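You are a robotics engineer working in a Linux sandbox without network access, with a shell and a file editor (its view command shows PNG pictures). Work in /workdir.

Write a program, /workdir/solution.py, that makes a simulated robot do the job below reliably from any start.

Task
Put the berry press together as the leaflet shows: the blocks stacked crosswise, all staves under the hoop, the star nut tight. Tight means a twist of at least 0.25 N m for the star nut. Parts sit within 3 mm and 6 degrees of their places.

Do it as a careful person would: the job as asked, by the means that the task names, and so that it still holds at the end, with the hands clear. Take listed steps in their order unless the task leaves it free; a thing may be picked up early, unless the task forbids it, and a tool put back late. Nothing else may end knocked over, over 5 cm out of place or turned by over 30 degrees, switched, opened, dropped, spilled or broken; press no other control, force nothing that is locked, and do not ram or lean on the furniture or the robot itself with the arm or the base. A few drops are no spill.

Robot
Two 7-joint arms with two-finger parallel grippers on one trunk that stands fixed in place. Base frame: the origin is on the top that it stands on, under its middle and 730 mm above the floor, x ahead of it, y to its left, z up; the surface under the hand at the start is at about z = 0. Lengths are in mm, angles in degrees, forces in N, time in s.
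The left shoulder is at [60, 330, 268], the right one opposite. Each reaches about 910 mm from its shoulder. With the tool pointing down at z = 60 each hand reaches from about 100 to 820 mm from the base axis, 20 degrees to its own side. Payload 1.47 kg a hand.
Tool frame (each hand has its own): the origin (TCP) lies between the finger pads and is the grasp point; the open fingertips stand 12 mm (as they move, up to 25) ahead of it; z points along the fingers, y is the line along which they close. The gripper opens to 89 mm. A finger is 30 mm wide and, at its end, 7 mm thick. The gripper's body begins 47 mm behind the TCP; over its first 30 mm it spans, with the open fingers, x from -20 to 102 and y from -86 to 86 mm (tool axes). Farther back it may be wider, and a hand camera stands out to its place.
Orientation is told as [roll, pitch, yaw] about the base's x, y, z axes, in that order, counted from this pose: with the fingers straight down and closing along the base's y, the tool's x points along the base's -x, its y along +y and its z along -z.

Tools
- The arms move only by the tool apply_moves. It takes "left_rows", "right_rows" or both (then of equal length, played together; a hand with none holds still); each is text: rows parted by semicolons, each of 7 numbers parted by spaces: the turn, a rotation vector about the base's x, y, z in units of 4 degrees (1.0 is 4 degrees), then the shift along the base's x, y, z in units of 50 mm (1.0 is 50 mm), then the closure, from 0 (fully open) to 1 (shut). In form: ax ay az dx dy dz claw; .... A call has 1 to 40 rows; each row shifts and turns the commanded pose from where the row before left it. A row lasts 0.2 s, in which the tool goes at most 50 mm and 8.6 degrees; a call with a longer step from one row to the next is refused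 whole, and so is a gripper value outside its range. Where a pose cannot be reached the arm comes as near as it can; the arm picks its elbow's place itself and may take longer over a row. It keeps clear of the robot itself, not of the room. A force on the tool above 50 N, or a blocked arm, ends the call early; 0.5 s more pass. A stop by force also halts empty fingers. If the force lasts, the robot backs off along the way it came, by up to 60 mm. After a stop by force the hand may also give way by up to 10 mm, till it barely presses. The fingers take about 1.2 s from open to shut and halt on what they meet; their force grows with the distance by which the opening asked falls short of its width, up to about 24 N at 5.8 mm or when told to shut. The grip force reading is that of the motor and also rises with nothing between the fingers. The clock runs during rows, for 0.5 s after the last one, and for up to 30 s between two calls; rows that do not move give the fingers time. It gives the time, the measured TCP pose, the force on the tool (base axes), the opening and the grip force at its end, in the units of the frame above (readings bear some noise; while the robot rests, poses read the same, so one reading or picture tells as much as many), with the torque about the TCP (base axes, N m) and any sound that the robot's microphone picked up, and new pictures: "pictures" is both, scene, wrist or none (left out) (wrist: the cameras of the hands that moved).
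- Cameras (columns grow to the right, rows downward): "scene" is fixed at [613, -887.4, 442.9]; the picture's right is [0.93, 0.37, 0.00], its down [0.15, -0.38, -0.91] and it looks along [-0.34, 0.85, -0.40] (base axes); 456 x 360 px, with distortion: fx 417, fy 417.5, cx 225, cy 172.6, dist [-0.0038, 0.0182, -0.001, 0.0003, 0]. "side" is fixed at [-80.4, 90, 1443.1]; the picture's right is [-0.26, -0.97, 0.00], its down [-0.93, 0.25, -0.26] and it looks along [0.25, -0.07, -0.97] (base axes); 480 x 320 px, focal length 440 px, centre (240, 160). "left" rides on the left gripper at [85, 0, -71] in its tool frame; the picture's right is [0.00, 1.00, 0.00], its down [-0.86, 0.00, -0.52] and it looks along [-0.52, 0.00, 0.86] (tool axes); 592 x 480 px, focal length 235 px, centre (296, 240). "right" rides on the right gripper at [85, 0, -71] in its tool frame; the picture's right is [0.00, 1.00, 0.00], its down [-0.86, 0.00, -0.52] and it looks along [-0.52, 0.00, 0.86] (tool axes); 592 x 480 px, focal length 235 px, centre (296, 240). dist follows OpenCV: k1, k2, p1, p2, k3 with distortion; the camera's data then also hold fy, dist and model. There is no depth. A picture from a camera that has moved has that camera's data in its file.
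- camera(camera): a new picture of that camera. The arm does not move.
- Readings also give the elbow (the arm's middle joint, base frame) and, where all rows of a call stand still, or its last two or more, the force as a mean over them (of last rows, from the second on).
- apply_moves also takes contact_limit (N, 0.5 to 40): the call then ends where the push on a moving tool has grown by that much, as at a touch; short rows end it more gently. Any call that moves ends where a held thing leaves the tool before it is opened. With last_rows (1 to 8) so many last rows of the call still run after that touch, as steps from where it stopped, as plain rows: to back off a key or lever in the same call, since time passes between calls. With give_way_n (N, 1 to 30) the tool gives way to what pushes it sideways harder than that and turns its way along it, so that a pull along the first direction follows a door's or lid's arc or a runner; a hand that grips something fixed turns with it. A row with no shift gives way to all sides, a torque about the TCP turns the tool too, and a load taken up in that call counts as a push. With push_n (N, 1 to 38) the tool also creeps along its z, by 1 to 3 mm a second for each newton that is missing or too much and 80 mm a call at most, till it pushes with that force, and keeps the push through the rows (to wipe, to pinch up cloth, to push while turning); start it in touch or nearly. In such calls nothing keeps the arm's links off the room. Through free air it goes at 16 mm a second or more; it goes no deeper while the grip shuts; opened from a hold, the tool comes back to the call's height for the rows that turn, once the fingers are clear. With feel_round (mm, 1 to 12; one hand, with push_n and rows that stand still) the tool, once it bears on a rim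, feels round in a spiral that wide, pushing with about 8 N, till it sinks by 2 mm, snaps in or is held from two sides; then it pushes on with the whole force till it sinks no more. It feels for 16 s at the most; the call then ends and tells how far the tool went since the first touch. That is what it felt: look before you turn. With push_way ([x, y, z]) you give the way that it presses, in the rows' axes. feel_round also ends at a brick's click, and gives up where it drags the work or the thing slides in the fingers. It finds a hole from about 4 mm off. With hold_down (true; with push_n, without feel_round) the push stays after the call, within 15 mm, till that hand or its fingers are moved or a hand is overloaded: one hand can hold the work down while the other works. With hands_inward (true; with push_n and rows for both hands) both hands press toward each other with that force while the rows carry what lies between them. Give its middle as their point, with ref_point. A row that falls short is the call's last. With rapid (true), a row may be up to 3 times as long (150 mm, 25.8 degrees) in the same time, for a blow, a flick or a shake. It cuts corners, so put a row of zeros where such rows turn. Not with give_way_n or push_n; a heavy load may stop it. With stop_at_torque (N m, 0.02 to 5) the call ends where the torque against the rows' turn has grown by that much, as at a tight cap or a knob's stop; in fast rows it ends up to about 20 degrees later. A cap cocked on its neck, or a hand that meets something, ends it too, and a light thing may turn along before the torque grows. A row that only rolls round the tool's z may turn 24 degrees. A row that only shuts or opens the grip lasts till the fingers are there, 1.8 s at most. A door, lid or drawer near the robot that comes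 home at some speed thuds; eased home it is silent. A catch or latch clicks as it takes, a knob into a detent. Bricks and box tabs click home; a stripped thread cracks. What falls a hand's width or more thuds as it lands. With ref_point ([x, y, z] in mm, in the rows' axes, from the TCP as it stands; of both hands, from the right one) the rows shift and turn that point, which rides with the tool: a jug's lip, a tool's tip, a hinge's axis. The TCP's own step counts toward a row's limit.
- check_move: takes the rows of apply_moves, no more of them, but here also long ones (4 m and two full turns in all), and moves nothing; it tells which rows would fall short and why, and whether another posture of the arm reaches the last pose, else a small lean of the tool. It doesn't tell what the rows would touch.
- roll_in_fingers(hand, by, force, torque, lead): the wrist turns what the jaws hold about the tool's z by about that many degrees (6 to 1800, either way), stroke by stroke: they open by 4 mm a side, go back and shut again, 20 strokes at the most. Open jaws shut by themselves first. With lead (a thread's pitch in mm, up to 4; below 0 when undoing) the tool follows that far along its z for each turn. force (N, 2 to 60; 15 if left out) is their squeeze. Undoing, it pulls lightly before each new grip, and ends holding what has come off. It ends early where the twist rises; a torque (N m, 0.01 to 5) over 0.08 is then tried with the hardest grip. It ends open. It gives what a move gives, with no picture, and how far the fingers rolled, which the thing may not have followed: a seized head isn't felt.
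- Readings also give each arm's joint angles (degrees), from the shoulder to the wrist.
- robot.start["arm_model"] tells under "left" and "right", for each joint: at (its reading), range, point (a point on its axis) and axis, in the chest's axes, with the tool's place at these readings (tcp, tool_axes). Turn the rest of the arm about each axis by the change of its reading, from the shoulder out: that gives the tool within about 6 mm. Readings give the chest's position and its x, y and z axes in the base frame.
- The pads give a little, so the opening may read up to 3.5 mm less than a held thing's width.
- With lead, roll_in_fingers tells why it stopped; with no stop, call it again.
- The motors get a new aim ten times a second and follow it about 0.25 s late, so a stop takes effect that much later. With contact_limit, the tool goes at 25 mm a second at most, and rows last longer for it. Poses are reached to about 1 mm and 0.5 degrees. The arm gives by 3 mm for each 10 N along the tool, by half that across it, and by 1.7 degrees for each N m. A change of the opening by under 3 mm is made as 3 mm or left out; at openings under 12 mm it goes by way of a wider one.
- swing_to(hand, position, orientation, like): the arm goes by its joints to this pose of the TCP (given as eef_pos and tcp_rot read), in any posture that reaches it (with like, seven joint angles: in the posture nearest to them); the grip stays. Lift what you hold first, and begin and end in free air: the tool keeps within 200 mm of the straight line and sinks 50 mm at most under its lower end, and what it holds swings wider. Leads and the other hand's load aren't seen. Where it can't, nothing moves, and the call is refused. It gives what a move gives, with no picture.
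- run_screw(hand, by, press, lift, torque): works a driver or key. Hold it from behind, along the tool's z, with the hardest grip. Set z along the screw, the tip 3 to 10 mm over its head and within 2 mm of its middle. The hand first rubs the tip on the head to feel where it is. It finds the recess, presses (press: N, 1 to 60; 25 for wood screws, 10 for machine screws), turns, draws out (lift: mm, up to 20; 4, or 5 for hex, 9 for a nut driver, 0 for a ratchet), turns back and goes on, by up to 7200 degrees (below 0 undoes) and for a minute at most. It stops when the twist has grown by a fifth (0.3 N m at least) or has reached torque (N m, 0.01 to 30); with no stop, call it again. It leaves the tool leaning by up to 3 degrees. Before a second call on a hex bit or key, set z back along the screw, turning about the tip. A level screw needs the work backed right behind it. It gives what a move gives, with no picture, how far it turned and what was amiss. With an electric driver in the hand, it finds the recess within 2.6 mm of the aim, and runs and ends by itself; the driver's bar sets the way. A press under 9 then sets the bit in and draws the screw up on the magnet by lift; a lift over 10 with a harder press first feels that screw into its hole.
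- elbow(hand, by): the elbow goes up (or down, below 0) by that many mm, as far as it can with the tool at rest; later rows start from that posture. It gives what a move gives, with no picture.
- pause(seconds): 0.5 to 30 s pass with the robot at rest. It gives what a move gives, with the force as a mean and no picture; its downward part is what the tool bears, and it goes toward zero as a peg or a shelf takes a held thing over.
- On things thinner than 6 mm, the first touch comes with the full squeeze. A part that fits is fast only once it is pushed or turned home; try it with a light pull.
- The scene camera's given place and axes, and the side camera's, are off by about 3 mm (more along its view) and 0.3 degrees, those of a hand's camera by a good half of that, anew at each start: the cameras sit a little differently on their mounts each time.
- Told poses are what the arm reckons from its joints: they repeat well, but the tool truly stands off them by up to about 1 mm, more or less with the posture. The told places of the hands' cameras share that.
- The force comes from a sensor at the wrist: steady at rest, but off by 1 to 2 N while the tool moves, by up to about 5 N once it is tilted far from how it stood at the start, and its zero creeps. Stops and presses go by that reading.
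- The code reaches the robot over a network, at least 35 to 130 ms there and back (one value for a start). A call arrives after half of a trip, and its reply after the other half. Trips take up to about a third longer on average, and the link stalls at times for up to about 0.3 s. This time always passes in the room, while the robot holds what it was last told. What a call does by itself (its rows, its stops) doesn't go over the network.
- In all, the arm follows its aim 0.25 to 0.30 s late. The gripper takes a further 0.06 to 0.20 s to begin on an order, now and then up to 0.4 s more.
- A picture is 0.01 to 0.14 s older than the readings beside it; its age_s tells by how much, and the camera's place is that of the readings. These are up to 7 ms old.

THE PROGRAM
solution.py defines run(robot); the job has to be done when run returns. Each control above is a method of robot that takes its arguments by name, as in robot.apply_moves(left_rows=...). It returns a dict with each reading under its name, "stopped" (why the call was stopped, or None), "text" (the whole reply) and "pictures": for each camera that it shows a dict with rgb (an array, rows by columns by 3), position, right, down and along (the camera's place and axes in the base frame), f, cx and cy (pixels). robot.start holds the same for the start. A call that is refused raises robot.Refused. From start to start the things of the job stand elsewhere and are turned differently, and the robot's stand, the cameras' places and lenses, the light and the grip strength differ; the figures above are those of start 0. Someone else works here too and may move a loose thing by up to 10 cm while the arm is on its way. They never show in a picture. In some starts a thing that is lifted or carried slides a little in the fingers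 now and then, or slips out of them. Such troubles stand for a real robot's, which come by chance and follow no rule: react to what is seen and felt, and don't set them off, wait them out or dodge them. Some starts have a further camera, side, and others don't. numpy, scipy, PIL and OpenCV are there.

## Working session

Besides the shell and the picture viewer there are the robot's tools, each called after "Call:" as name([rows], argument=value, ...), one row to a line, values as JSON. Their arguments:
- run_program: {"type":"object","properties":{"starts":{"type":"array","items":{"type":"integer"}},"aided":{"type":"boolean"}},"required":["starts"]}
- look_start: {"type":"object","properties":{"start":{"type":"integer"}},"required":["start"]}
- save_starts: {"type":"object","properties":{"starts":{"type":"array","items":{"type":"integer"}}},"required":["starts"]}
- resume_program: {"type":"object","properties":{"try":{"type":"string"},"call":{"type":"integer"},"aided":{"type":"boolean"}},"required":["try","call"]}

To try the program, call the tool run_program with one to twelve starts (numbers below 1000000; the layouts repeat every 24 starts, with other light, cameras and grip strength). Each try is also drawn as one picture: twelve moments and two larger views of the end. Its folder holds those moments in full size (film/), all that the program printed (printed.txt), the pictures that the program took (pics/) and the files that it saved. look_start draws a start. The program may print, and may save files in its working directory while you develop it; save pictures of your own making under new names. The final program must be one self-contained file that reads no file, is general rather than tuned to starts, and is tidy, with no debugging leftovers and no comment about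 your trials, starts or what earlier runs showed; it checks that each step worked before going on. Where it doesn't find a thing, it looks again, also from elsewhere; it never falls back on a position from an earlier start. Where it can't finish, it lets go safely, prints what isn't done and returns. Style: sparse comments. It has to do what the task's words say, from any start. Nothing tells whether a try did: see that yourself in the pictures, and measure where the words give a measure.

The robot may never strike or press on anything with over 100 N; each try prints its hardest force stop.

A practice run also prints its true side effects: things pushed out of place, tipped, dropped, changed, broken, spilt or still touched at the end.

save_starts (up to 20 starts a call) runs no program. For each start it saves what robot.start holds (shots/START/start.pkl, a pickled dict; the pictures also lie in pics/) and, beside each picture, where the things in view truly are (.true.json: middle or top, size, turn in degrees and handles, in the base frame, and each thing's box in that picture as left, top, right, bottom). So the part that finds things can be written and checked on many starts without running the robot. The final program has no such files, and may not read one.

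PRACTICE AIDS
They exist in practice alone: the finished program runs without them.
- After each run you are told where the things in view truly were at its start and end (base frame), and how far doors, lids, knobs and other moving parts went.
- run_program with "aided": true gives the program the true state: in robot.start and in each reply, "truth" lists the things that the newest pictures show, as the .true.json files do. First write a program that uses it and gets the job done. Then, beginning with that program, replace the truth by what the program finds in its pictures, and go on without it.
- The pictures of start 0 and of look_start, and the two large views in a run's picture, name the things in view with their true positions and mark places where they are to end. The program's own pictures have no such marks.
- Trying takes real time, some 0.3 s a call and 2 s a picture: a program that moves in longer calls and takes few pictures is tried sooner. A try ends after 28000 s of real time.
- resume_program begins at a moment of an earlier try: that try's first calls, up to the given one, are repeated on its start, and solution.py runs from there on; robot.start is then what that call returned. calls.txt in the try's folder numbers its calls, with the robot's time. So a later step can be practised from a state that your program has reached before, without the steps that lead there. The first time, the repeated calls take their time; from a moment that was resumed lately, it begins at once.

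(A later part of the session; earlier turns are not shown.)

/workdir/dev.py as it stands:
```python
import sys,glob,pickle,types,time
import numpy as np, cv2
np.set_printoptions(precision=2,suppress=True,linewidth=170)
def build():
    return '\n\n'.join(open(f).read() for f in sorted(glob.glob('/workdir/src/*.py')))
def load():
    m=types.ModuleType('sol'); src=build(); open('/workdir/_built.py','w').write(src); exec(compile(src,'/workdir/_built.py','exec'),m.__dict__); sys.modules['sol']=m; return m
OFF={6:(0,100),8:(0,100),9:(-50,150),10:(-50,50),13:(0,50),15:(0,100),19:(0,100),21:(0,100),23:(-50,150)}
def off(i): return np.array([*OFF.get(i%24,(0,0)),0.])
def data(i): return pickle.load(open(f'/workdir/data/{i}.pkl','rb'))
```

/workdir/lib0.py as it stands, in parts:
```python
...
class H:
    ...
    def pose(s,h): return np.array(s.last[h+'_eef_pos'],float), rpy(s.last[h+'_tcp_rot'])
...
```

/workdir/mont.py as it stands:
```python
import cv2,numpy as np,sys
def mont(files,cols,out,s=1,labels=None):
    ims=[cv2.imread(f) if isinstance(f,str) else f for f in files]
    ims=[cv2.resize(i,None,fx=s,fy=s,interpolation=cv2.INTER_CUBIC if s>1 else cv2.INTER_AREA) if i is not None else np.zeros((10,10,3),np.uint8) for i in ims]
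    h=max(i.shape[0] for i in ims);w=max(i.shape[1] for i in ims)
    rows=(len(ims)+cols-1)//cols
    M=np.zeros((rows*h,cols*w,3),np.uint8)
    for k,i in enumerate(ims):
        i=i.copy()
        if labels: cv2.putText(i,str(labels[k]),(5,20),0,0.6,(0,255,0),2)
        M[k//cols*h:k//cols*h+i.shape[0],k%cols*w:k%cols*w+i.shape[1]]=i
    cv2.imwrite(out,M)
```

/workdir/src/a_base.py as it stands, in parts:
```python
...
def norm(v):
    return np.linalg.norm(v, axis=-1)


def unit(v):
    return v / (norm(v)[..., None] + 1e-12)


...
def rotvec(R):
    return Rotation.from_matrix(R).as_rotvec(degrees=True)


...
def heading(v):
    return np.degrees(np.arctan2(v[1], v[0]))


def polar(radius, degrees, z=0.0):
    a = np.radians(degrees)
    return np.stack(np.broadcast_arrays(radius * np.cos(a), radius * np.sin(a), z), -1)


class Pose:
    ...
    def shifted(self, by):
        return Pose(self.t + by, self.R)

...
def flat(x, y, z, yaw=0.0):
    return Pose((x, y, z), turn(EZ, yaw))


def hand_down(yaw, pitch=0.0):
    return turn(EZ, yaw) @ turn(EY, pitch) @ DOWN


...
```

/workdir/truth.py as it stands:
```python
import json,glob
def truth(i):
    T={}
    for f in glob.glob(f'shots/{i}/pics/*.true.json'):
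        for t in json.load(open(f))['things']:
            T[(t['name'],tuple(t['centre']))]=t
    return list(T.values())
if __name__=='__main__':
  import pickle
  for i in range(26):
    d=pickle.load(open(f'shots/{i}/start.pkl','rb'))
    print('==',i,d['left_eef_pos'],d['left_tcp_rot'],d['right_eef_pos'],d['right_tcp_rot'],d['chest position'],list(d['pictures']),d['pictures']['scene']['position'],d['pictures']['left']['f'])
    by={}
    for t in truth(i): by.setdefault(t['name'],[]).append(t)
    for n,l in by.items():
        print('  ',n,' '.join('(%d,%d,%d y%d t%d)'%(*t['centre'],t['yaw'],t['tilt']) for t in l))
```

View /workdir/v/a.png

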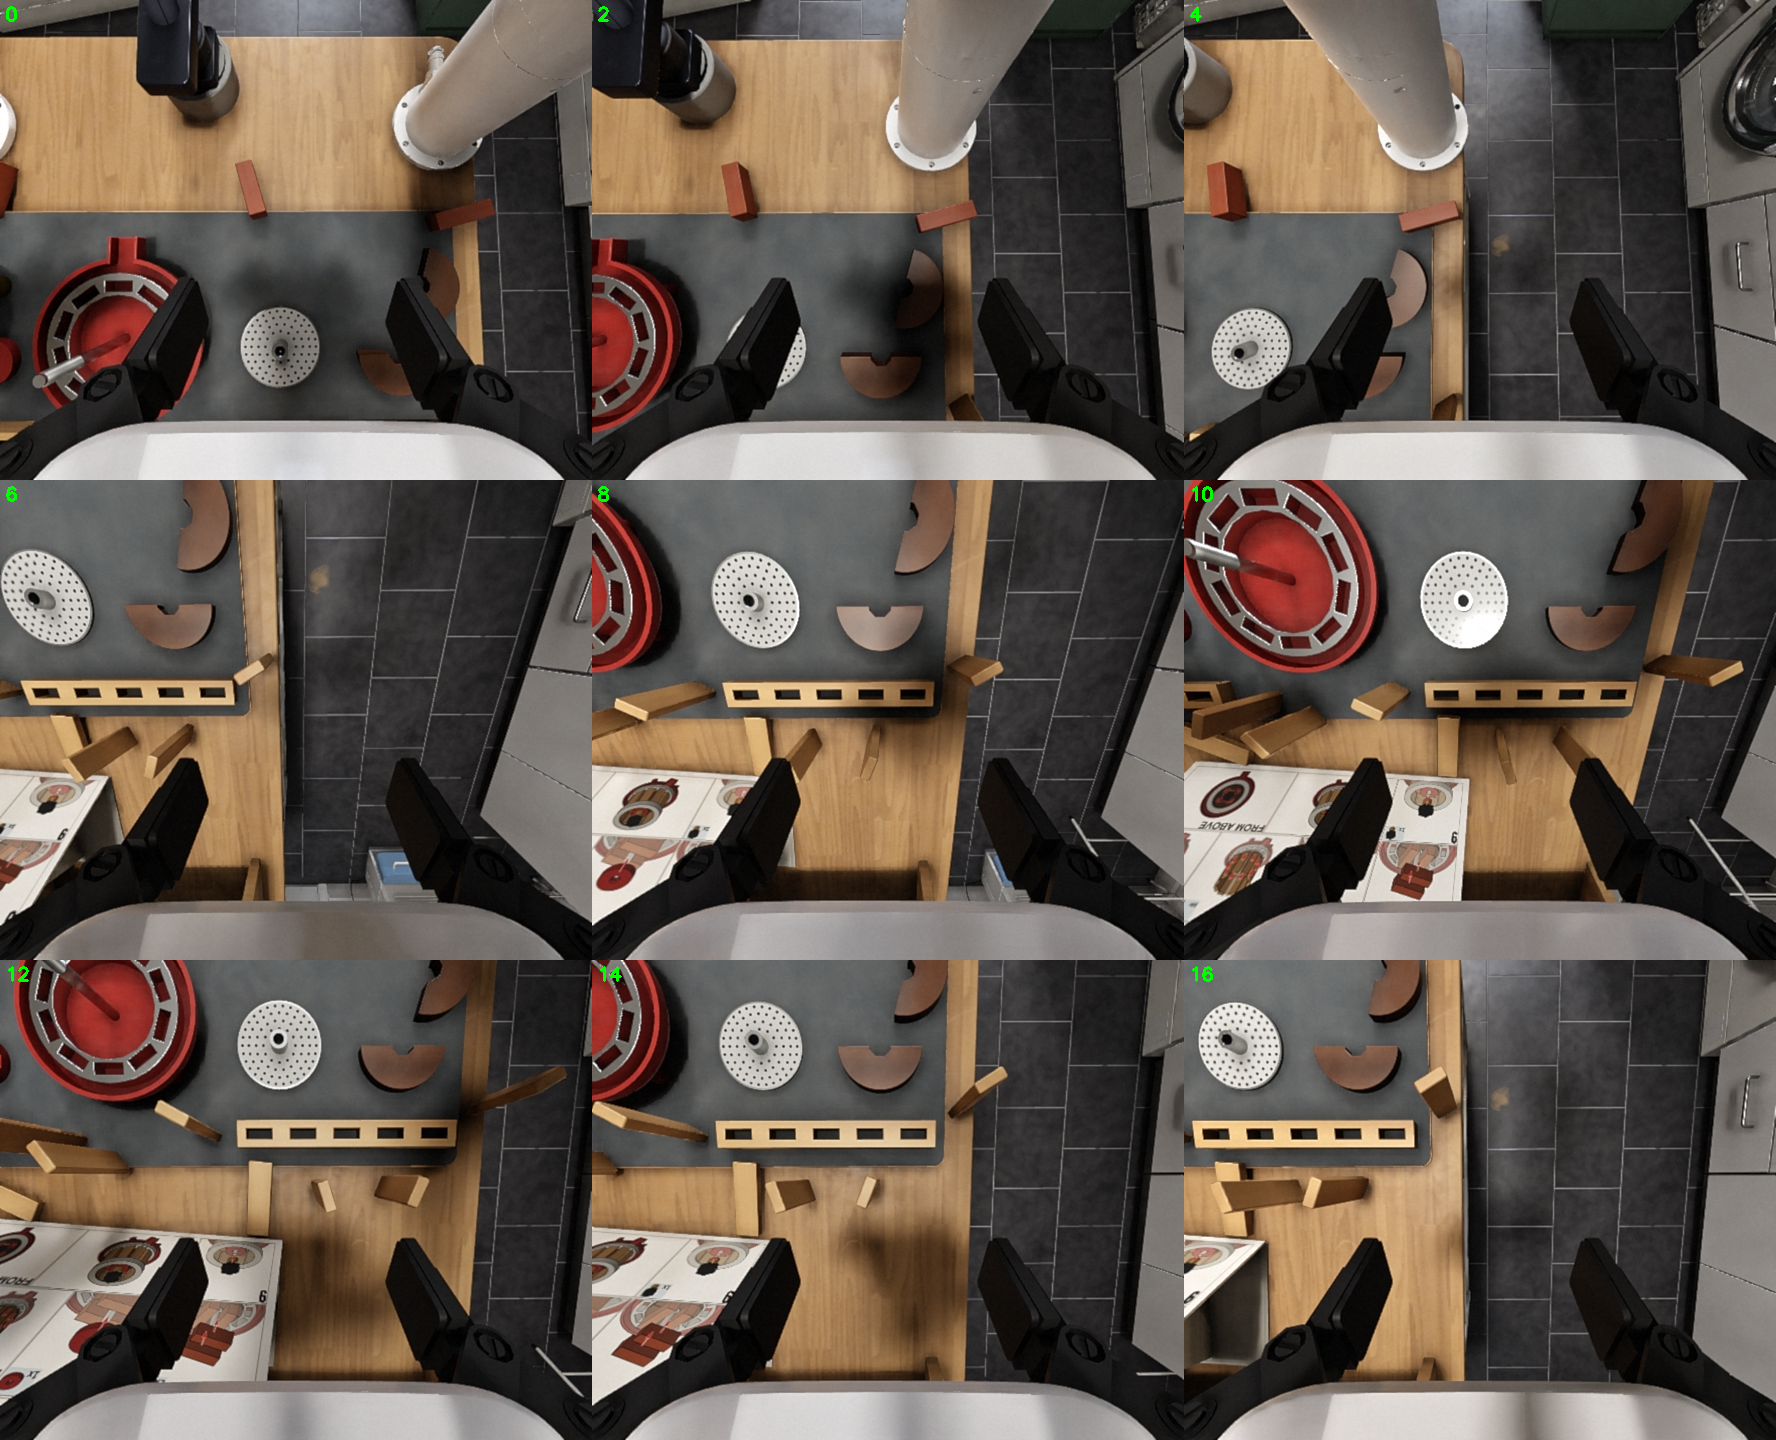

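View /workdir/v/b.png

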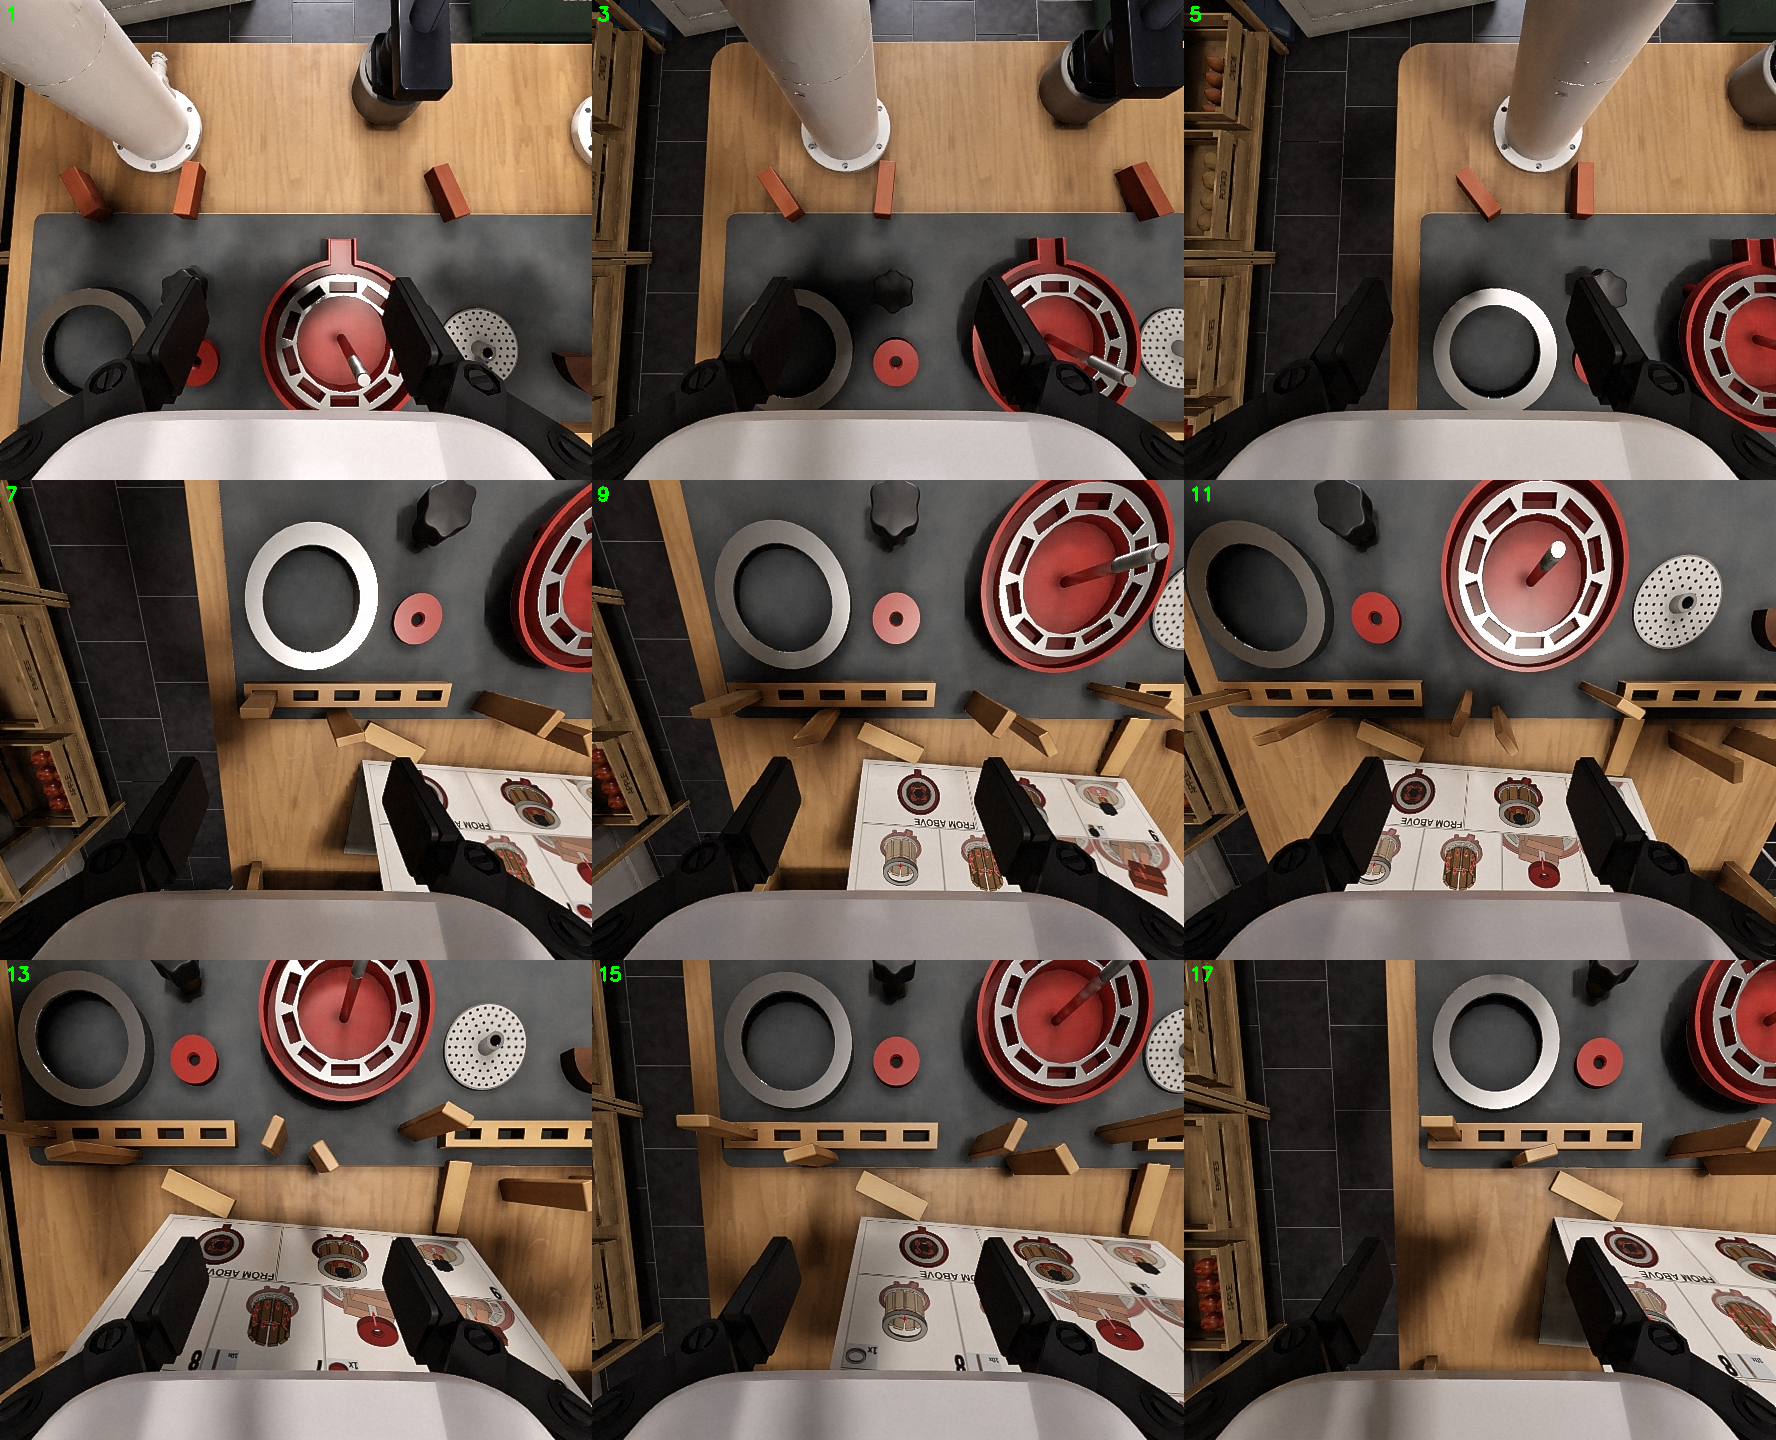

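```bash
cd /workdir; python -c "
import pickle,numpy as np
np.set_printoptions(precision=2,suppress=True,linewidth=170)
d=pickle.load(open('shots/0/start.pkl','rb'))
print(d.keys())
for h in ('left','right'):
  m=d['arm_model'][h]
  for k,v in m.items(): print(h,k,np.array(v).tolist())
from truth import truth
for t in truth(0): print({k:v for k,v in t.items() if k!='box'})
" | cut -c1-330
```

```text
dict_keys(['stopped', 'text', 'time', 'left_eef_pos', 'left_tcp_rot', 'left_wrist_force', 'left_ft_torque', 'left_opening', 'left_grasp_force', 'left_joint angles', 'left_elbow', 'right_eef_pos', 'right_tcp_rot', 'right_wrist_force', 'right_ft_torque', 'right_opening', 'right_grasp_force', 'right_joint angles', 'right_elbow', 'c
left at [67.96, -28.49, -28.72, 124.16, -13.29, 81.6, -135.64]
left range [[-175.0, 175.0], [-116.0, 118.0], [-175.0, 175.0], [-3.0, 181.0], [-175.0, 175.0], [-95.0, 178.0], [-175.0, 175.0]]
left point [[60.0, 330.0, 0.0], [60.0, 330.0, 0.0], [7.6, 459.5, 257.6], [46.1, 431.5, 279.5], [309.2, 200.2, 303.6], [309.2, 200.2, 303.6], [363.5, 147.1, 206.5]]
left axis [[0.0, 0.0, -1.0], [0.9269, 0.3753, 0.0], [0.179, -0.4421, -0.8789], [0.6545, 0.7205, -0.2292], [-0.7084, 0.6903, 0.1473], [0.6977, 0.7164, -0.0019], [0.0022, 0.0005, 1.0]]
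left slides [False, False, False, False, False, False, False]
left tcp [363.1, 147.0, 56.7]
left tool_axes [[-1.0, -0.002, 0.0022], [-0.002, 1.0, -0.0005], [-0.0022, -0.0005, -1.0]]
right at [58.31, -19.41, -19.86, 122.05, -6.66, 76.31, -138.96]
right range [[-175.0, 175.0], [-116.0, 118.0], [-175.0, 175.0], [-3.0, 181.0], [-175.0, 175.0], [-95.0, 178.0], [-175.0, 175.0]]
right point [[60.0, -330.0, 0.0], [60.0, -330.0, 0.0], [8.8, -412.9, 276.4], [48.5, -382.6, 292.8], [319.0, -158.8, 286.9], [319.0, -158.8, 286.9], [376.4, -108.8, 190.0]]
right axis [[0.0, 0.0, 1.0], [-0.8509, 0.5254, 0.0], [-0.1746, -0.2828, 0.9431], [-0.632, 0.7667, 0.1129], [0.7327, 0.6385, -0.2355], [-0.657, 0.7539, 0.0002], [0.0008, 0.001, -1.0]]
right slides [False, False, False, False, False, False, False]
right tcp [376.5, -108.6, 40.2]
right tool_axes [[-1.0, -0.0006, -0.0008], [-0.0006, 1.0, 0.001], [0.0008, 0.001, -1.0]]
{'name': 'round strainer', 'centre': [360.0, 110.0, 18.0], 'size': [104.0, 104.0, 19.0], 'yaw': -90.0, 'tilt': 0, 'foot_top_z': [8.0, 27.0]}
{'name': 'half pressing plate', 'centre': [391.0, 260.0, 16.0], 'size': [102.0, 50.0, 16.0], 'yaw': -90.0, 'tilt': 0, 'foot_top_z': [8.0, 24.0]}
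{'name': 'half pressing plate', 'centre': [287.0, 314.0, 16.0], 'size': [102.0, 50.0, 16.0], 'yaw': -15.0, 'tilt': 0, 'foot_top_z': [8.0, 24.0]}
{'name': 'press block', 'centre': [190.0, 344.0, 21.0], 'size': [74.0, 22.0, 26.0], 'yaw': 106.0, 'tilt': 0, 'foot_top_z': [8.0, 34.0]}
{'name': 'press block', 'centre': [154.0, 72.0, 18.0], 'size': [74.0, 22.0, 26.0], 'yaw': -163.0, 'tilt': 7, 'foot_top_z': [0.0, 36.0]}
{'name': 'press block', 'centre': [152.0, -274.0, 18.0], 'size': [74.0, 22.0, 26.0], 'yaw': -5.0, 'tilt': 7, 'foot_top_z': [0.0, 35.0]}
{'name': 'press block', 'centre': [158.0, -414.0, 18.0], 'size': [74.0, 22.0, 26.0], 'yaw': 37.0, 'tilt': 8, 'foot_top_z': [0.0, 36.0]}
{'name': 'red thrust disc', 'centre': [377.0, -260.0, 13.0], 'size': [58.0, 58.0, 10.0], 'yaw': 7.0, 'tilt': 0, 'foot_top_z': [8.0, 18.0]}
{'name': 'basket stave', 'centre': [553.0, 81.0, 10.0], 'size': [31.0, 12.0, 100.0], 'yaw': -94.0, 'tilt': 95, 'foot_top_z': [0.0, 21.0]}
{'name': 'basket stave', 'centre': [466.0, 19.0, 58.0], 'size': [31.0, 12.0, 100.0], 'yaw': -119.0, 'tilt': 0, 'foot_top_z': [8.0, 108.0]}
{'name': 'basket stave', 'centre': [537.0, 248.0, 50.0], 'size': [31.0, 12.0, 100.0], 'yaw': 159.0, 'tilt': 0, 'foot_top_z': [0.0, 100.0]}
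{'name': 'basket stave', 'centre': [542.0, 160.0, 50.0], 'size': [31.0, 12.0, 100.0], 'yaw': 17.0, 'tilt': 0, 'foot_top_z': [0.0, 100.0]}
{'name': 'basket stave', 'centre': [434.0, 364.0, 50.0], 'size': [31.0, 12.0, 100.0], 'yaw': 122.0, 'tilt': 0, 'foot_top_z': [0.0, 100.0]}
{'name': 'basket stave', 'centre': [504.0, -102.0, 58.0], 'size': [31.0, 12.0, 100.0], 'yaw': 34.0, 'tilt': 0, 'foot_top_z': [8.0, 108.0]}
{'name': 'basket stave', 'centre': [482.0, -152.0, 58.0], 'size': [31.0, 12.0, 100.0], 'yaw': -26.0, 'tilt': 0, 'foot_top_z': [8.0, 108.0]}
{'name': 'basket stave', 'centre': [548.0, -265.0, 6.0], 'size': [31.0, 12.0, 100.0], 'yaw': -26.0, 'tilt': 90, 'foot_top_z': [0.0, 12.0]}
```

```bash
cd /workdir; cat > src/b_arm.py <<'EOF'
# ---------------------------------------------------------------- arms

FULL_OPENING = 89.0


def reach(opening):
    """How far the fingertips stand ahead of the TCP."""
    return np.sqrt(55.0 ** 2 - (opening / 2 - 9) ** 2) - 30


def hand_at(tip, R, opening):
    return Pose(tip - R[:, 2] * reach(opening), R)


class Chain:
    """Kinematics of one arm, for many postures at once."""

    def __init__(self, start, name):
        model = start['arm_model'][name]
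        chest = Pose(start['chest position'], np.transpose(start['chest axes']))
        self.home = vec(*model['at'])
        self.limits = np.array(model['range'], float)
        self.points = chest(model['point'])
        self.axes = unit(np.array(model['axis'], float) @ chest.R.T)
        self.skew = np.cross(np.eye(3), self.axes[:, None, :])
        self.tool = Pose(chest(model['tcp']), Rotation.from_matrix(chest.R @ np.transpose(model['tool_axes'])).as_matrix())

    def forward(self, joints):
        a = np.radians(joints - self.home)[..., None, None]
        turns = np.eye(3) + np.sin(a) * self.skew + (1 - np.cos(a)) * (self.skew @ self.skew)
        R, t = np.tile(np.eye(3), (len(joints), 1, 1)), np.zeros((len(joints), 3))
        points, axes = np.empty((2, len(joints), 7, 3))
        for i in range(7):
            points[:, i], axes[:, i] = R @ self.points[i] + t, R @ self.axes[i]
            R = R @ turns[:, i]
            t = points[:, i] - R @ self.points[i]
        return R @ self.tool.t + t, R @ self.tool.R, points, axes

    def solve(self, poses, seed=None):
        """Elbow-up postures for these tool poses, and whether each is reached."""
        goal_t, goal_R = np.array([p.t for p in poses]), np.array([p.R for p in poses])
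        if seed is None:
            joints = np.tile(vec(0, -10, 0, 115, 0, 70, 0), (len(poses), 1))
            for i, wanted in ((0, goal_t - 200 * goal_R[:, :, 2] - self.points[0]), (6, goal_R[:, :, 0] + 0.5 * goal_R[:, :, 2])):
                t, R, _, axes = self.forward(joints)
                now = R[:, :, 0] if i else t - self.points[0]
                joints[:, i] += np.sign(axes[:, i, 2]) * (heading(wanted.T) - heading(now.T))
                joints[:, i] = (joints[:, i] + 180) % 360 - 180
        else:
            joints = np.broadcast_to(seed, (len(poses), 7)).astype(float)
        for step in range(40):
            t, R, points, axes = self.forward(joints)
            error = np.c_[(goal_t - t) / 300, np.radians(rotvec(goal_R @ R.transpose(0, 2, 1)))]
            J = np.concatenate([np.cross(axes, t[:, None] - points) / 300, axes], 2)
            inverse = J @ np.linalg.inv(J.transpose(0, 2, 1) @ J + 3e-4 * np.eye(6))
            change = np.degrees(inverse @ error[..., None])
            if seed is None and step < 25:
                wish = -joints * vec(0, 0, 0.5, 0, 0.1, 0, 0)
                change += (np.eye(7) - inverse @ J.transpose(0, 2, 1)) @ wish[..., None]
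            size = np.abs(change).max(1)
            joints += change[..., 0] * np.minimum(1, 20 / (size + 1e-9))
            joints = np.clip(joints, self.limits[:, 0] + 4, self.limits[:, 1] - 4)
            if size.max() < 0.02:
                break
        return joints, norm(error) < 0.004


class Arm:
    def __init__(self, robot, name):
        self.robot, self.name = robot, name
        self.chain = Chain(robot.start, name)
        self.claw = 0.0
        self.read(robot.start)

    def read(self, reply):
        def value(key):
            return np.array(reply[f'{self.name}_{key}'], float)

        self.pose = Pose(value('eef_pos'), Rotation.from_euler('xyz', value('tcp_rot'), degrees=True).as_matrix() @ DOWN)
        self.joints, self.opening = value('joint angles'), float(value('opening'))
        self.force, self.torque = value('wrist_force'), value('ft_torque')
        self.stopped, self.reply = reply['stopped'], reply
        return reply

    def rows(self, path, pace, rest):
        rows, last = [], self.pose
        for goal in path:
            spin, shift = rotvec(goal.R @ last.R.T), goal.t - last.t
            count = int(max(1, np.ceil(norm(shift) / pace), np.ceil(norm(spin) / min(8, 1 + pace / 4))))
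            rows += [np.r_[spin / 4, shift / 50] / count] * count
            last = goal
        return [' '.join(f'{v:.5f}' for v in (*row, self.claw)) for row in rows + [np.zeros(6)] * rest]

    def move(self, *path, pace=30.0, rest=0, **options):
        """Goes straight through these poses; true if nothing stopped the arm."""
        rows = self.rows(path, pace, rest)
        for first in range(0, len(rows), 40):
            self.read(self.robot.apply_moves(**{f'{self.name}_rows': ';'.join(rows[first:first + 40])}, **options))
            if self.stopped:
                return False
        return True

    def shift(self, by, **options):
        return self.move(self.pose.shifted(by), **options)

    def grip(self, opening):
        self.claw = float(np.clip(1 - opening / FULL_OPENING, 0, 1))
        self.move(rest=1)

    def swing(self, pose, joints):
        angles = Rotation.from_matrix(pose.R @ DOWN).as_euler('xyz', degrees=True)
        self.read(self.robot.swing_to(hand=self.name, position=pose.t.tolist(), orientation=angles.tolist(), like=joints.tolist()))
        return not self.stopped
EOF
cat > xp.py <<'EOF'
import sys; sys.path.insert(0,'/workdir')
import dev,pickle,cv2,numpy as np
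S=dev.load(); globals().update({k:v for k,v in S.__dict__.items() if not k.startswith('__')})
LOG=open('log.txt','w')
def log(*a): print(*a,file=LOG,flush=True)
def st(a,tag=''):
    log(tag,'t%.1f'%a.reply['time'],a.pose.t,np.array(a.reply[a.name+'_tcp_rot']),'F',a.force,'T',a.torque,'op',a.opening,a.reply[a.name+'_grasp_force'],a.stopped or '')
def fly(a,p,z=230):
    if a.pose.t[2]<z-5: a.move(Pose([*a.pose.t[:2],z],a.pose.R))
    p=Pose([*p.t[:2],max(z,p.t[2])],p.R)
    q,ok=a.chain.solve([p]); 
    if not ok[0]: log('no ik',p.t,q)
    a.swing(p,q[0]); 
    if a.stopped or abs(a.joints-q[0]).max()>10: log('swing',a.stopped,a.joints,q[0])
def pic(a,name,cam=None):
    cam=cam or a.name
    r=a.robot.camera(camera=cam); p=r['pictures'][cam]; p.update(hand=cam,pos=r.get(cam+'_eef_pos'),rot=r.get(cam+'_tcp_rot'),opening=r.get(cam+'_opening'))
    cv2.imwrite(name+'.png',p['rgb'][...,::-1]); pickle.dump(p,open(name+'.pkl','wb')); return r
def tr(r,word):
    for t in r.get('truth',[]):
        if word in t['name']: log('   truth',t['name'],t['centre'],t['yaw'],t['tilt'],t['foot_top_z'])
def watch(a,target,az,dist=220,elev=40):
    R=hand_down(az,31-(90-elev)-6); d=-polar(np.cos(np.radians(elev)),az+180,np.sin(np.radians(elev)))
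    return Pose(np.array(target)-dist*d-R@[85,0,-71.],R)
EOF
python - <<'EOF'
import dev,pickle,time,numpy as np
S=dev.load()
d=pickle.load(open('shots/0/start.pkl','rb'))
for h in S.HANDS:
    c=S.Chain(d,h)
    P=[S.Pose([340,-75,100],S.hand_down(y,p)) for p in (0,30,-40) for y in range(-180,180,45)]
    t=time.time(); q,ok=c.solve(P); print(time.time()-t)
    for a,b in zip(q,ok): print(a.round(0),b)
EOF
```

```text
0.013802528381347656
[ 55.  14.  -0. 122.  -0.  44.  55.] True
[ 55.  14.  -0. 122.  -0.  44. 100.] True
[ 55.  14.  -0. 122.  -0.  44. 145.] True
[  55.   14.   -0.  122.   -0.   44. -170.] True
[  55.   14.   -0.  122.   -0.   44. -125.] True
[ 55.  14.  -0. 122.  -0.  44. -80.] True
[ 55.  14.  -0. 122.  -0.  44. -35.] True
[ 55.  14.  -0. 122.  -0.  44.  10.] True
[ 64.  10.  -2. 132. -52.  34. 105.] True
[ 69.  22.  -2. 112. -31.  62. 130.] True
[ 63.  34.  -1.  92. -13.  82. 157.] True
[  50.   37.    4.   86.    2.   87. -171.] False
[  44.   29.    2.  100.   21.   74. -144.] True
[  42.   16.    2.  122.   40.   50. -119.] True
[ 52.   7.   2. 138.  61.  19. -91.] True
[ 53.   8.  -5. 142. -60.   1.  63.] True
[41. 36.  2. 92. 25. 84. 34.] True
[ 38.  19.   3. 120.  49.  56.  52.] True
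[ 51.   8.   1. 138.  88.  23.  61.] True
[  44.    9.    6.  134. -128.    5.  -49.] True
[ 68.  11.  -2. 133. -67.  39. -58.] True
[ 73.  27.  -3. 108. -37.  70. -44.] True
[ 65.  42.  -2.  79. -16.  95. -23.] True
[ 52.  47.   1.  70.   5. 102.   7.] True
0.013045787811279297
[ 42.  -5.   0. 146.  -0.  39.  42.] True
[ 42.  -5.   0. 146.  -0.  39.  -3.] True
[ 42.  -5.   0. 146.  -0.  39. -48.] True
[ 42.  -5.   0. 146.  -0.  39. -93.] True
[  42.   -5.    0.  146.   -0.   39. -138.] True
[ 37.  -5.   6. 146.   1.  39. 171.] False
[ 42.  -5.   0. 146.  -0.  39. 132.] True
[ 42.  -5.   0. 146.  -0.  39.  87.] True
[ 44. -11.   3. 158. -62.  24. 102.] True
[ 52. -12. -10. 170.   2.  -8.  -5.] True
[  38.  -10.   -2.  156.   59.   28. -106.] True
[  28.    2.    0.  139.   36.   54. -132.] True
[  33.   13.    1.  123.   17.   70. -156.] True
[ 55.  17. -13. 117.   2.  76. 171.] False
[ 53.  12.  -1. 125. -19.  69. 153.] True
[ 56.   0.  -0. 142. -39.  51. 130.] True
[ 30.  20.   1. 115.  19.  81.  21.] True
[ 43.  25.  -0. 107.  -1.  88.  -1.] True
[ 56.  19.  -1. 117. -22.  79. -24.] True
[ 62.   5.  -1. 139. -46.  59. -41.] True
[ 50. -10.   2. 158. -82.  30. -55.] True
[ 56.  -5. -17. 175.  -6. -30. 171.] False
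[ 32.  -9.  -2. 157.  76.  34.  54.] True
[ 22.   7.   1. 136.  42.  62.  40.] True
```

```bash
cd /workdir; cat > solution.py <<'EOF'
exec(open('/workdir/xp.py').read())
def run(robot):
    L,R=Arm(robot,'left'),Arm(robot,'right')
    C=vec(340,-75,0)
    fly(R,Pose([300,-420,300],hand_down(0)))
    H=hand_down(-30,30)
    tip=vec(360,110,11+1.5+7.5)+H[:,0]*3
    g=hand_at(tip,H,21)
    L.grip(42)
    fly(L,g); L.move(g.shifted(EZ*30)); pic(L,'a0'); L.move(g,contact_limit=6); st(L,'down')
    L.grip(0); st(L,'shut'); tr(pic(L,'a1'),'strainer')
    L.shift(EZ*150); st(L,'up'); tr(pic(L,'a2'),'strainer')
    d=C-vec(360,110,0)
    L.move(g.shifted(d+EZ*150)); L.move(g.shifted(d+EZ*130),rest=2); st(L,'over'); tr(pic(L,'a3'),'strainer')
    fly(R,watch(R,C+EZ*90,110,260,20),200); R.move(watch(R,C+EZ*90,110,260,20)); pic(R,'w0')
    L.move(g.shifted(d+EZ*110),contact_limit=5); st(L,'on'); pic(R,'w1')
    L.move(g.shifted(d+EZ*25),contact_limit=5); st(L,'seat'); tr(pic(L,'a4'),'strainer'); pic(R,'w2')
    L.move(rest=2); st(L,'rest')
    L.grip(40); st(L,'open'); L.move(L.pose.shifted(-H[:,2]*30),L.pose.shifted(-H[:,2]*30+EZ*120)); st(L,'away'); tr(pic(L,'a5'),'strainer')
EOF
```

```text
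(no output)
```

Call:
run_program(starts=[0], aided=true)

```text
start 0: the program ran to its end; ended at 35 s after 25 calls; force stops 0; side effects: none; picture: runs/010_start0/film.png
truly, at the start (base frame, mm): round strainer middle [360.0, 110.0, 18.0], turned -90.0 degrees; half pressing plate middle [391.0, 260.0, 16.0], turned -90.0 degrees; half pressing plate middle [287.0, 314.0, 16.0], turned -15.0 degrees; press block middle [190.0, 344.0, 21.0], turned 106.0 degrees; press block middle [154.0, 72.0, 18.0], turned -163.0 degrees; press block middle [152.0, -274.0, 18.0], turned -5.0 degrees; press block middle [158.0, -414.0, 18.0], turned 37.0 degrees; red thrust disc middle [377.0, -260.0, 13.0], turned 7.0 degrees; basket stave middle [553.0, 81.0, 10.0], turned -94.0 degrees; basket stave middle [466.0, 19.0, 58.0], turned -119.0 degrees; basket stave middle [537.0, 248.0, 50.0], turned 159.0 degrees; basket stave middle [542.0, 160.0, 50.0], turned 17.0 degrees; basket stave middle [434.0, 364.0, 50.0], turned 122.0 degrees; basket stave middle [504.0, -102.0, 58.0], turned 34.0 degrees; basket stave middle [482.0, -152.0, 58.0], turned -26.0 degrees; basket stave middle [548.0, -265.0, 6.0], turned -26.0 degrees
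truly, at the end (base frame, mm): round strainer middle [340.0, -74.0, 46.0], turned -98.0 degrees; half pressing plate middle [391.0, 260.0, 16.0], turned -90.0 degrees; half pressing plate middle [287.0, 314.0, 16.0], turned -15.0 degrees; press block middle [190.0, 344.0, 21.0], turned 106.0 degrees; press block middle [154.0, 72.0, 18.0], turned -163.0 degrees; press block middle [152.0, -274.0, 18.0], turned -5.0 degrees; press block middle [158.0, -414.0, 18.0], turned 37.0 degrees; red thrust disc middle [377.0, -260.0, 13.0], turned 7.0 degrees; basket stave middle [553.0, 81.0, 10.0], turned -94.0 degrees; basket stave middle [466.0, 19.0, 58.0], turned -119.0 degrees; basket stave middle [537.0, 248.0, 50.0], turned 159.0 degrees; basket stave middle [542.0, 160.0, 50.0], turned 17.0 degrees; basket stave middle [434.0, 364.0, 50.0], turned 122.0 degrees; basket stave middle [504.0, -102.0, 58.0], turned 34.0 degrees; basket stave middle [482.0, -152.0, 58.0], turned -26.0 degrees; basket stave middle [548.0, -265.0, 6.0], turned -26.0 degrees
```

```bash
cd /workdir; cat runs/010_start0/log.txt; python -c "
from mont import mont
n='a0 a1 a2 a3 w0 w1 a4 w2 a5'.split()
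mont(['runs/010_start0/%s.png'%k for k in n],3,'v/a.png',1,n)"
```

```text
no ik [368.57 105.05 230.  ] [[  29.96    8.41    4.91  105.64    1.78   95.88 -171.  ]]
down t13.7 [367.9 105.1  43.1] [  0.   29.9 -30.2] F [-0.1  0.4 -0.2] T [-0.04  0.    0.02] op 42.2 0.1 
shut t15.2 [368.  105.1  43.1] [  0.1  29.9 -30.1] F [-0.7  0.2 -0.2] T [ 0.04 -0.02  0.03] op 19.4 23.5 
   truth round strainer [359.0, 111.0, 18.0] -98.0 0 [8.0, 27.0]
up t16.9 [367.8 105.1 193.9] [ -0.1  29.9 -30.3] F [ 0.1  0.2 -1.2] T [-0.03  0.01  0.02] op 19.4 23.9 
   truth round strainer [359.0, 111.0, 168.0] -98.0 0 [158.0, 178.0]
over t20.4 [348.6 -79.7 173.1] [  0.   30.  -30.3] F [-0.1  0.1 -1.4] T [-0.01 -0.01  0.02] op 19.4 23.8 
   truth round strainer [340.0, -74.0, 147.0] -98.0 0 [138.0, 157.0]
on t25.9 [348.7 -79.9 152.8] [  0.   30.  -29.8] F [-0.3  0.2 -1.2] T [-0.04 -0.05  0.01] op 19.4 23.6 
seat t30.3 [348.8 -79.8  70.8] [  0.   30.  -29.8] F [ 0.  -0.1  0.2] T [-0.06  0.06  0.04] op 19.4 24.1 stopped in row 3 (left hand): the force on the tool changed by as much as was asked; the commanded pose now lies on the row's line, as far along as the tool got
   truth round strainer [340.0, -74.0, 46.0] -97.0 0 [36.0, 55.0]
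rest t31.6 [348.8 -79.7  70.8] [  0.   30.  -29.8] F [-0.1  0.  -0.3] T [-0.09 -0.02  0.02] op 19.4 24.0 
open t32.8 [348.8 -79.8  70.8] [  0.  30. -30.] F [-0.1  0.2  0.2] T [-0.03 -0.03  0.01] op 39.9 0.0 
away t34.7 [361.7 -87.5 216.5] [ -0.1  30.  -30.1] F [-0.2  0.2 -0.5] T [-0.01  0.    0.01] op 39.9 0.1 
   truth round strainer [340.0, -74.0, 46.0] -98.0 0 [36.0, 55.0]
```

View /workdir/v/a.png

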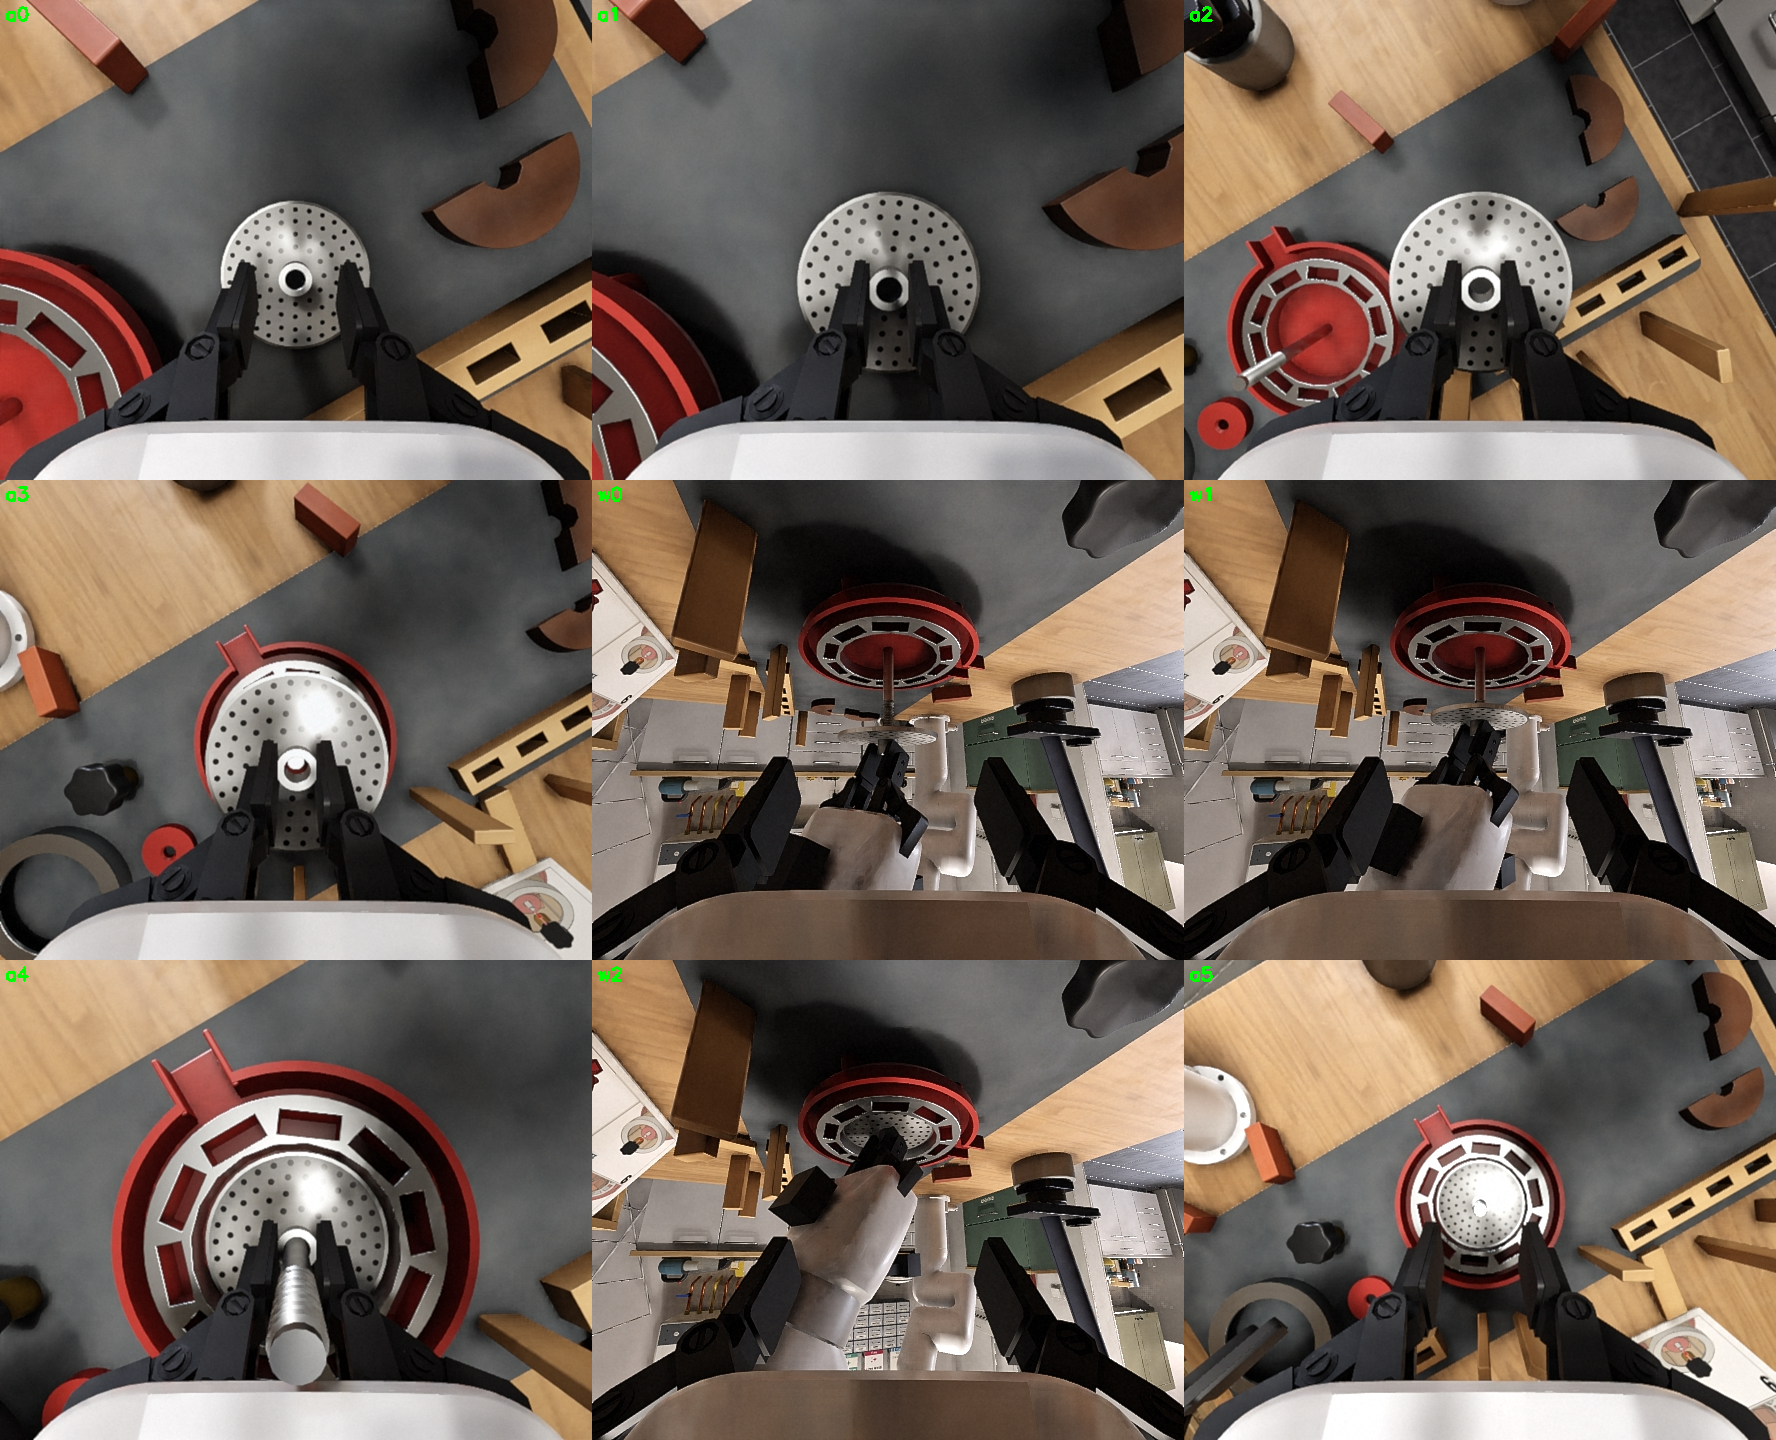

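```bash
cd /workdir
cat >> xp.py <<'EOF'
C=vec(340,-75,0)
def Rtool(z,y): 
    z=unit(np.array(z,float)); y=unit(np.array(y,float)); return np.c_[np.cross(y,z),y,z]
def best(a,opts):
    """opts: list of (pick,place); choose by j7 margin"""
    c=[]
    for g,p in opts:
        q,ok=a.chain.solve([g,p,g.shifted(EZ*150),p.shifted(EZ*120)]); c.append((not ok.all())*1000+abs(q[:,6]).max()+abs(q[:,4]).max())
    return opts[int(np.argmin(c))]
def pick(a,g,w,name,word,gap=16):
    a.grip(min(89,w+gap)); fly(a,g); a.move(g.shifted(EZ*30)); a.move(g,contact_limit=6); st(a,'down')
    a.grip(0); st(a,'shut'); a.shift(EZ*(230-g.t[2])); tr(pic(a,name),word)
EOF
cat > solution.py <<'EOF'
exec(open('/workdir/xp.py').read())
def run(robot):
    L,R=Arm(robot,'left'),Arm(robot,'right')
    L.claw=1-40/89
    R.shift(vec(0,-60,120)); fly(R,Pose([300,-420,300],hand_down(0)))
    for k,(c,yaw,tyaw) in enumerate((((391,260),-90,-90),((287,314),-15,90))):
        P=flat(*c,8,yaw)@Pose([0,-25.7,0]); T=flat(340,-75,39,tyaw)
        opts=[]
        for u in (27,-27):
            G=hand_at(vec(u,25,16-6),Rtool([0,0,-1],[0,-np.sign(u),0]),48.6)
            log('x axis',u,G.R[:,0])
            opts.append((P@G,T@G))
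        g,p=best(L,opts)
        pick(L,g,48.6,'p%d'%k,'plate')
        fly(L,p); L.move(p.shifted(EZ*40)); pic(L,'q%d'%k); L.move(p.shifted(EZ*(3 if k==0 else 7)),contact_limit=4); st(L,'seat'); log('want',p.t); tr(pic(L,'r%d'%k),'plate')
        L.grip(56); L.shift(EZ*110); tr(pic(L,'s%d'%k),'plate')
    B=[((190,344,21),106,0,L),((154,72,18),-163,7,L),((152,-274,18),-5,7,L),((158,-414,18),37,8,R)]
    fly(L,Pose([300,350,300],hand_down(0)))
    fly(R,watch(R,C+EZ*60,110,220,35),200); R.move(watch(R,C+EZ*60,110,220,35)); pic(R,'w0')
EOF
```

```text
(no output)
```

Call:
resume_program(try="010_start0", call=25, aided=true)

```text
start 0: the program ran to its end; ended at 92 s after 39 calls; force stops 0; side effects: none; picture: runs/011_start0/film.png
truly, at the start (base frame, mm): round strainer middle [360.0, 110.0, 18.0], turned -90.0 degrees; half pressing plate middle [391.0, 260.0, 16.0], turned -90.0 degrees; half pressing plate middle [287.0, 314.0, 16.0], turned -15.0 degrees; press block middle [190.0, 344.0, 21.0], turned 106.0 degrees; press block middle [154.0, 72.0, 18.0], turned -163.0 degrees; press block middle [152.0, -274.0, 18.0], turned -5.0 degrees; press block middle [158.0, -414.0, 18.0], turned 37.0 degrees; red thrust disc middle [377.0, -260.0, 13.0], turned 7.0 degrees; basket stave middle [553.0, 81.0, 10.0], turned -94.0 degrees; basket stave middle [466.0, 19.0, 58.0], turned -119.0 degrees; basket stave middle [537.0, 248.0, 50.0], turned 159.0 degrees; basket stave middle [542.0, 160.0, 50.0], turned 17.0 degrees; basket stave middle [434.0, 364.0, 50.0], turned 122.0 degrees; basket stave middle [504.0, -102.0, 58.0], turned 34.0 degrees; basket stave middle [482.0, -152.0, 58.0], turned -26.0 degrees; basket stave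 middle [548.0, -265.0, 6.0], turned -26.0 degrees
truly, at the end (base frame, mm): round strainer middle [340.0, -74.0, 46.0], turned -98.0 degrees; half pressing plate middle [366.0, -74.0, 48.0], turned -89.0 degrees; half pressing plate middle [313.0, -73.0, 48.0], turned 91.0 degrees; press block middle [190.0, 344.0, 21.0], turned 106.0 degrees; press block middle [154.0, 72.0, 18.0], turned -163.0 degrees; press block middle [152.0, -274.0, 18.0], turned -5.0 degrees; press block middle [158.0, -414.0, 18.0], turned 37.0 degrees; red thrust disc middle [377.0, -260.0, 13.0], turned 7.0 degrees; basket stave middle [553.0, 81.0, 10.0], turned -94.0 degrees; basket stave middle [466.0, 19.0, 58.0], turned -119.0 degrees; basket stave middle [537.0, 248.0, 50.0], turned 159.0 degrees; basket stave middle [542.0, 160.0, 50.0], turned 17.0 degrees; basket stave middle [434.0, 364.0, 50.0], turned 122.0 degrees; basket stave middle [504.0, -102.0, 58.0], turned 34.0 degrees; basket stave middle [482.0, -152.0, 58.0], turned -26.0 degrees; basket stave middle [548.0, -265.0, 6.0], turned -26.0 degrees
```

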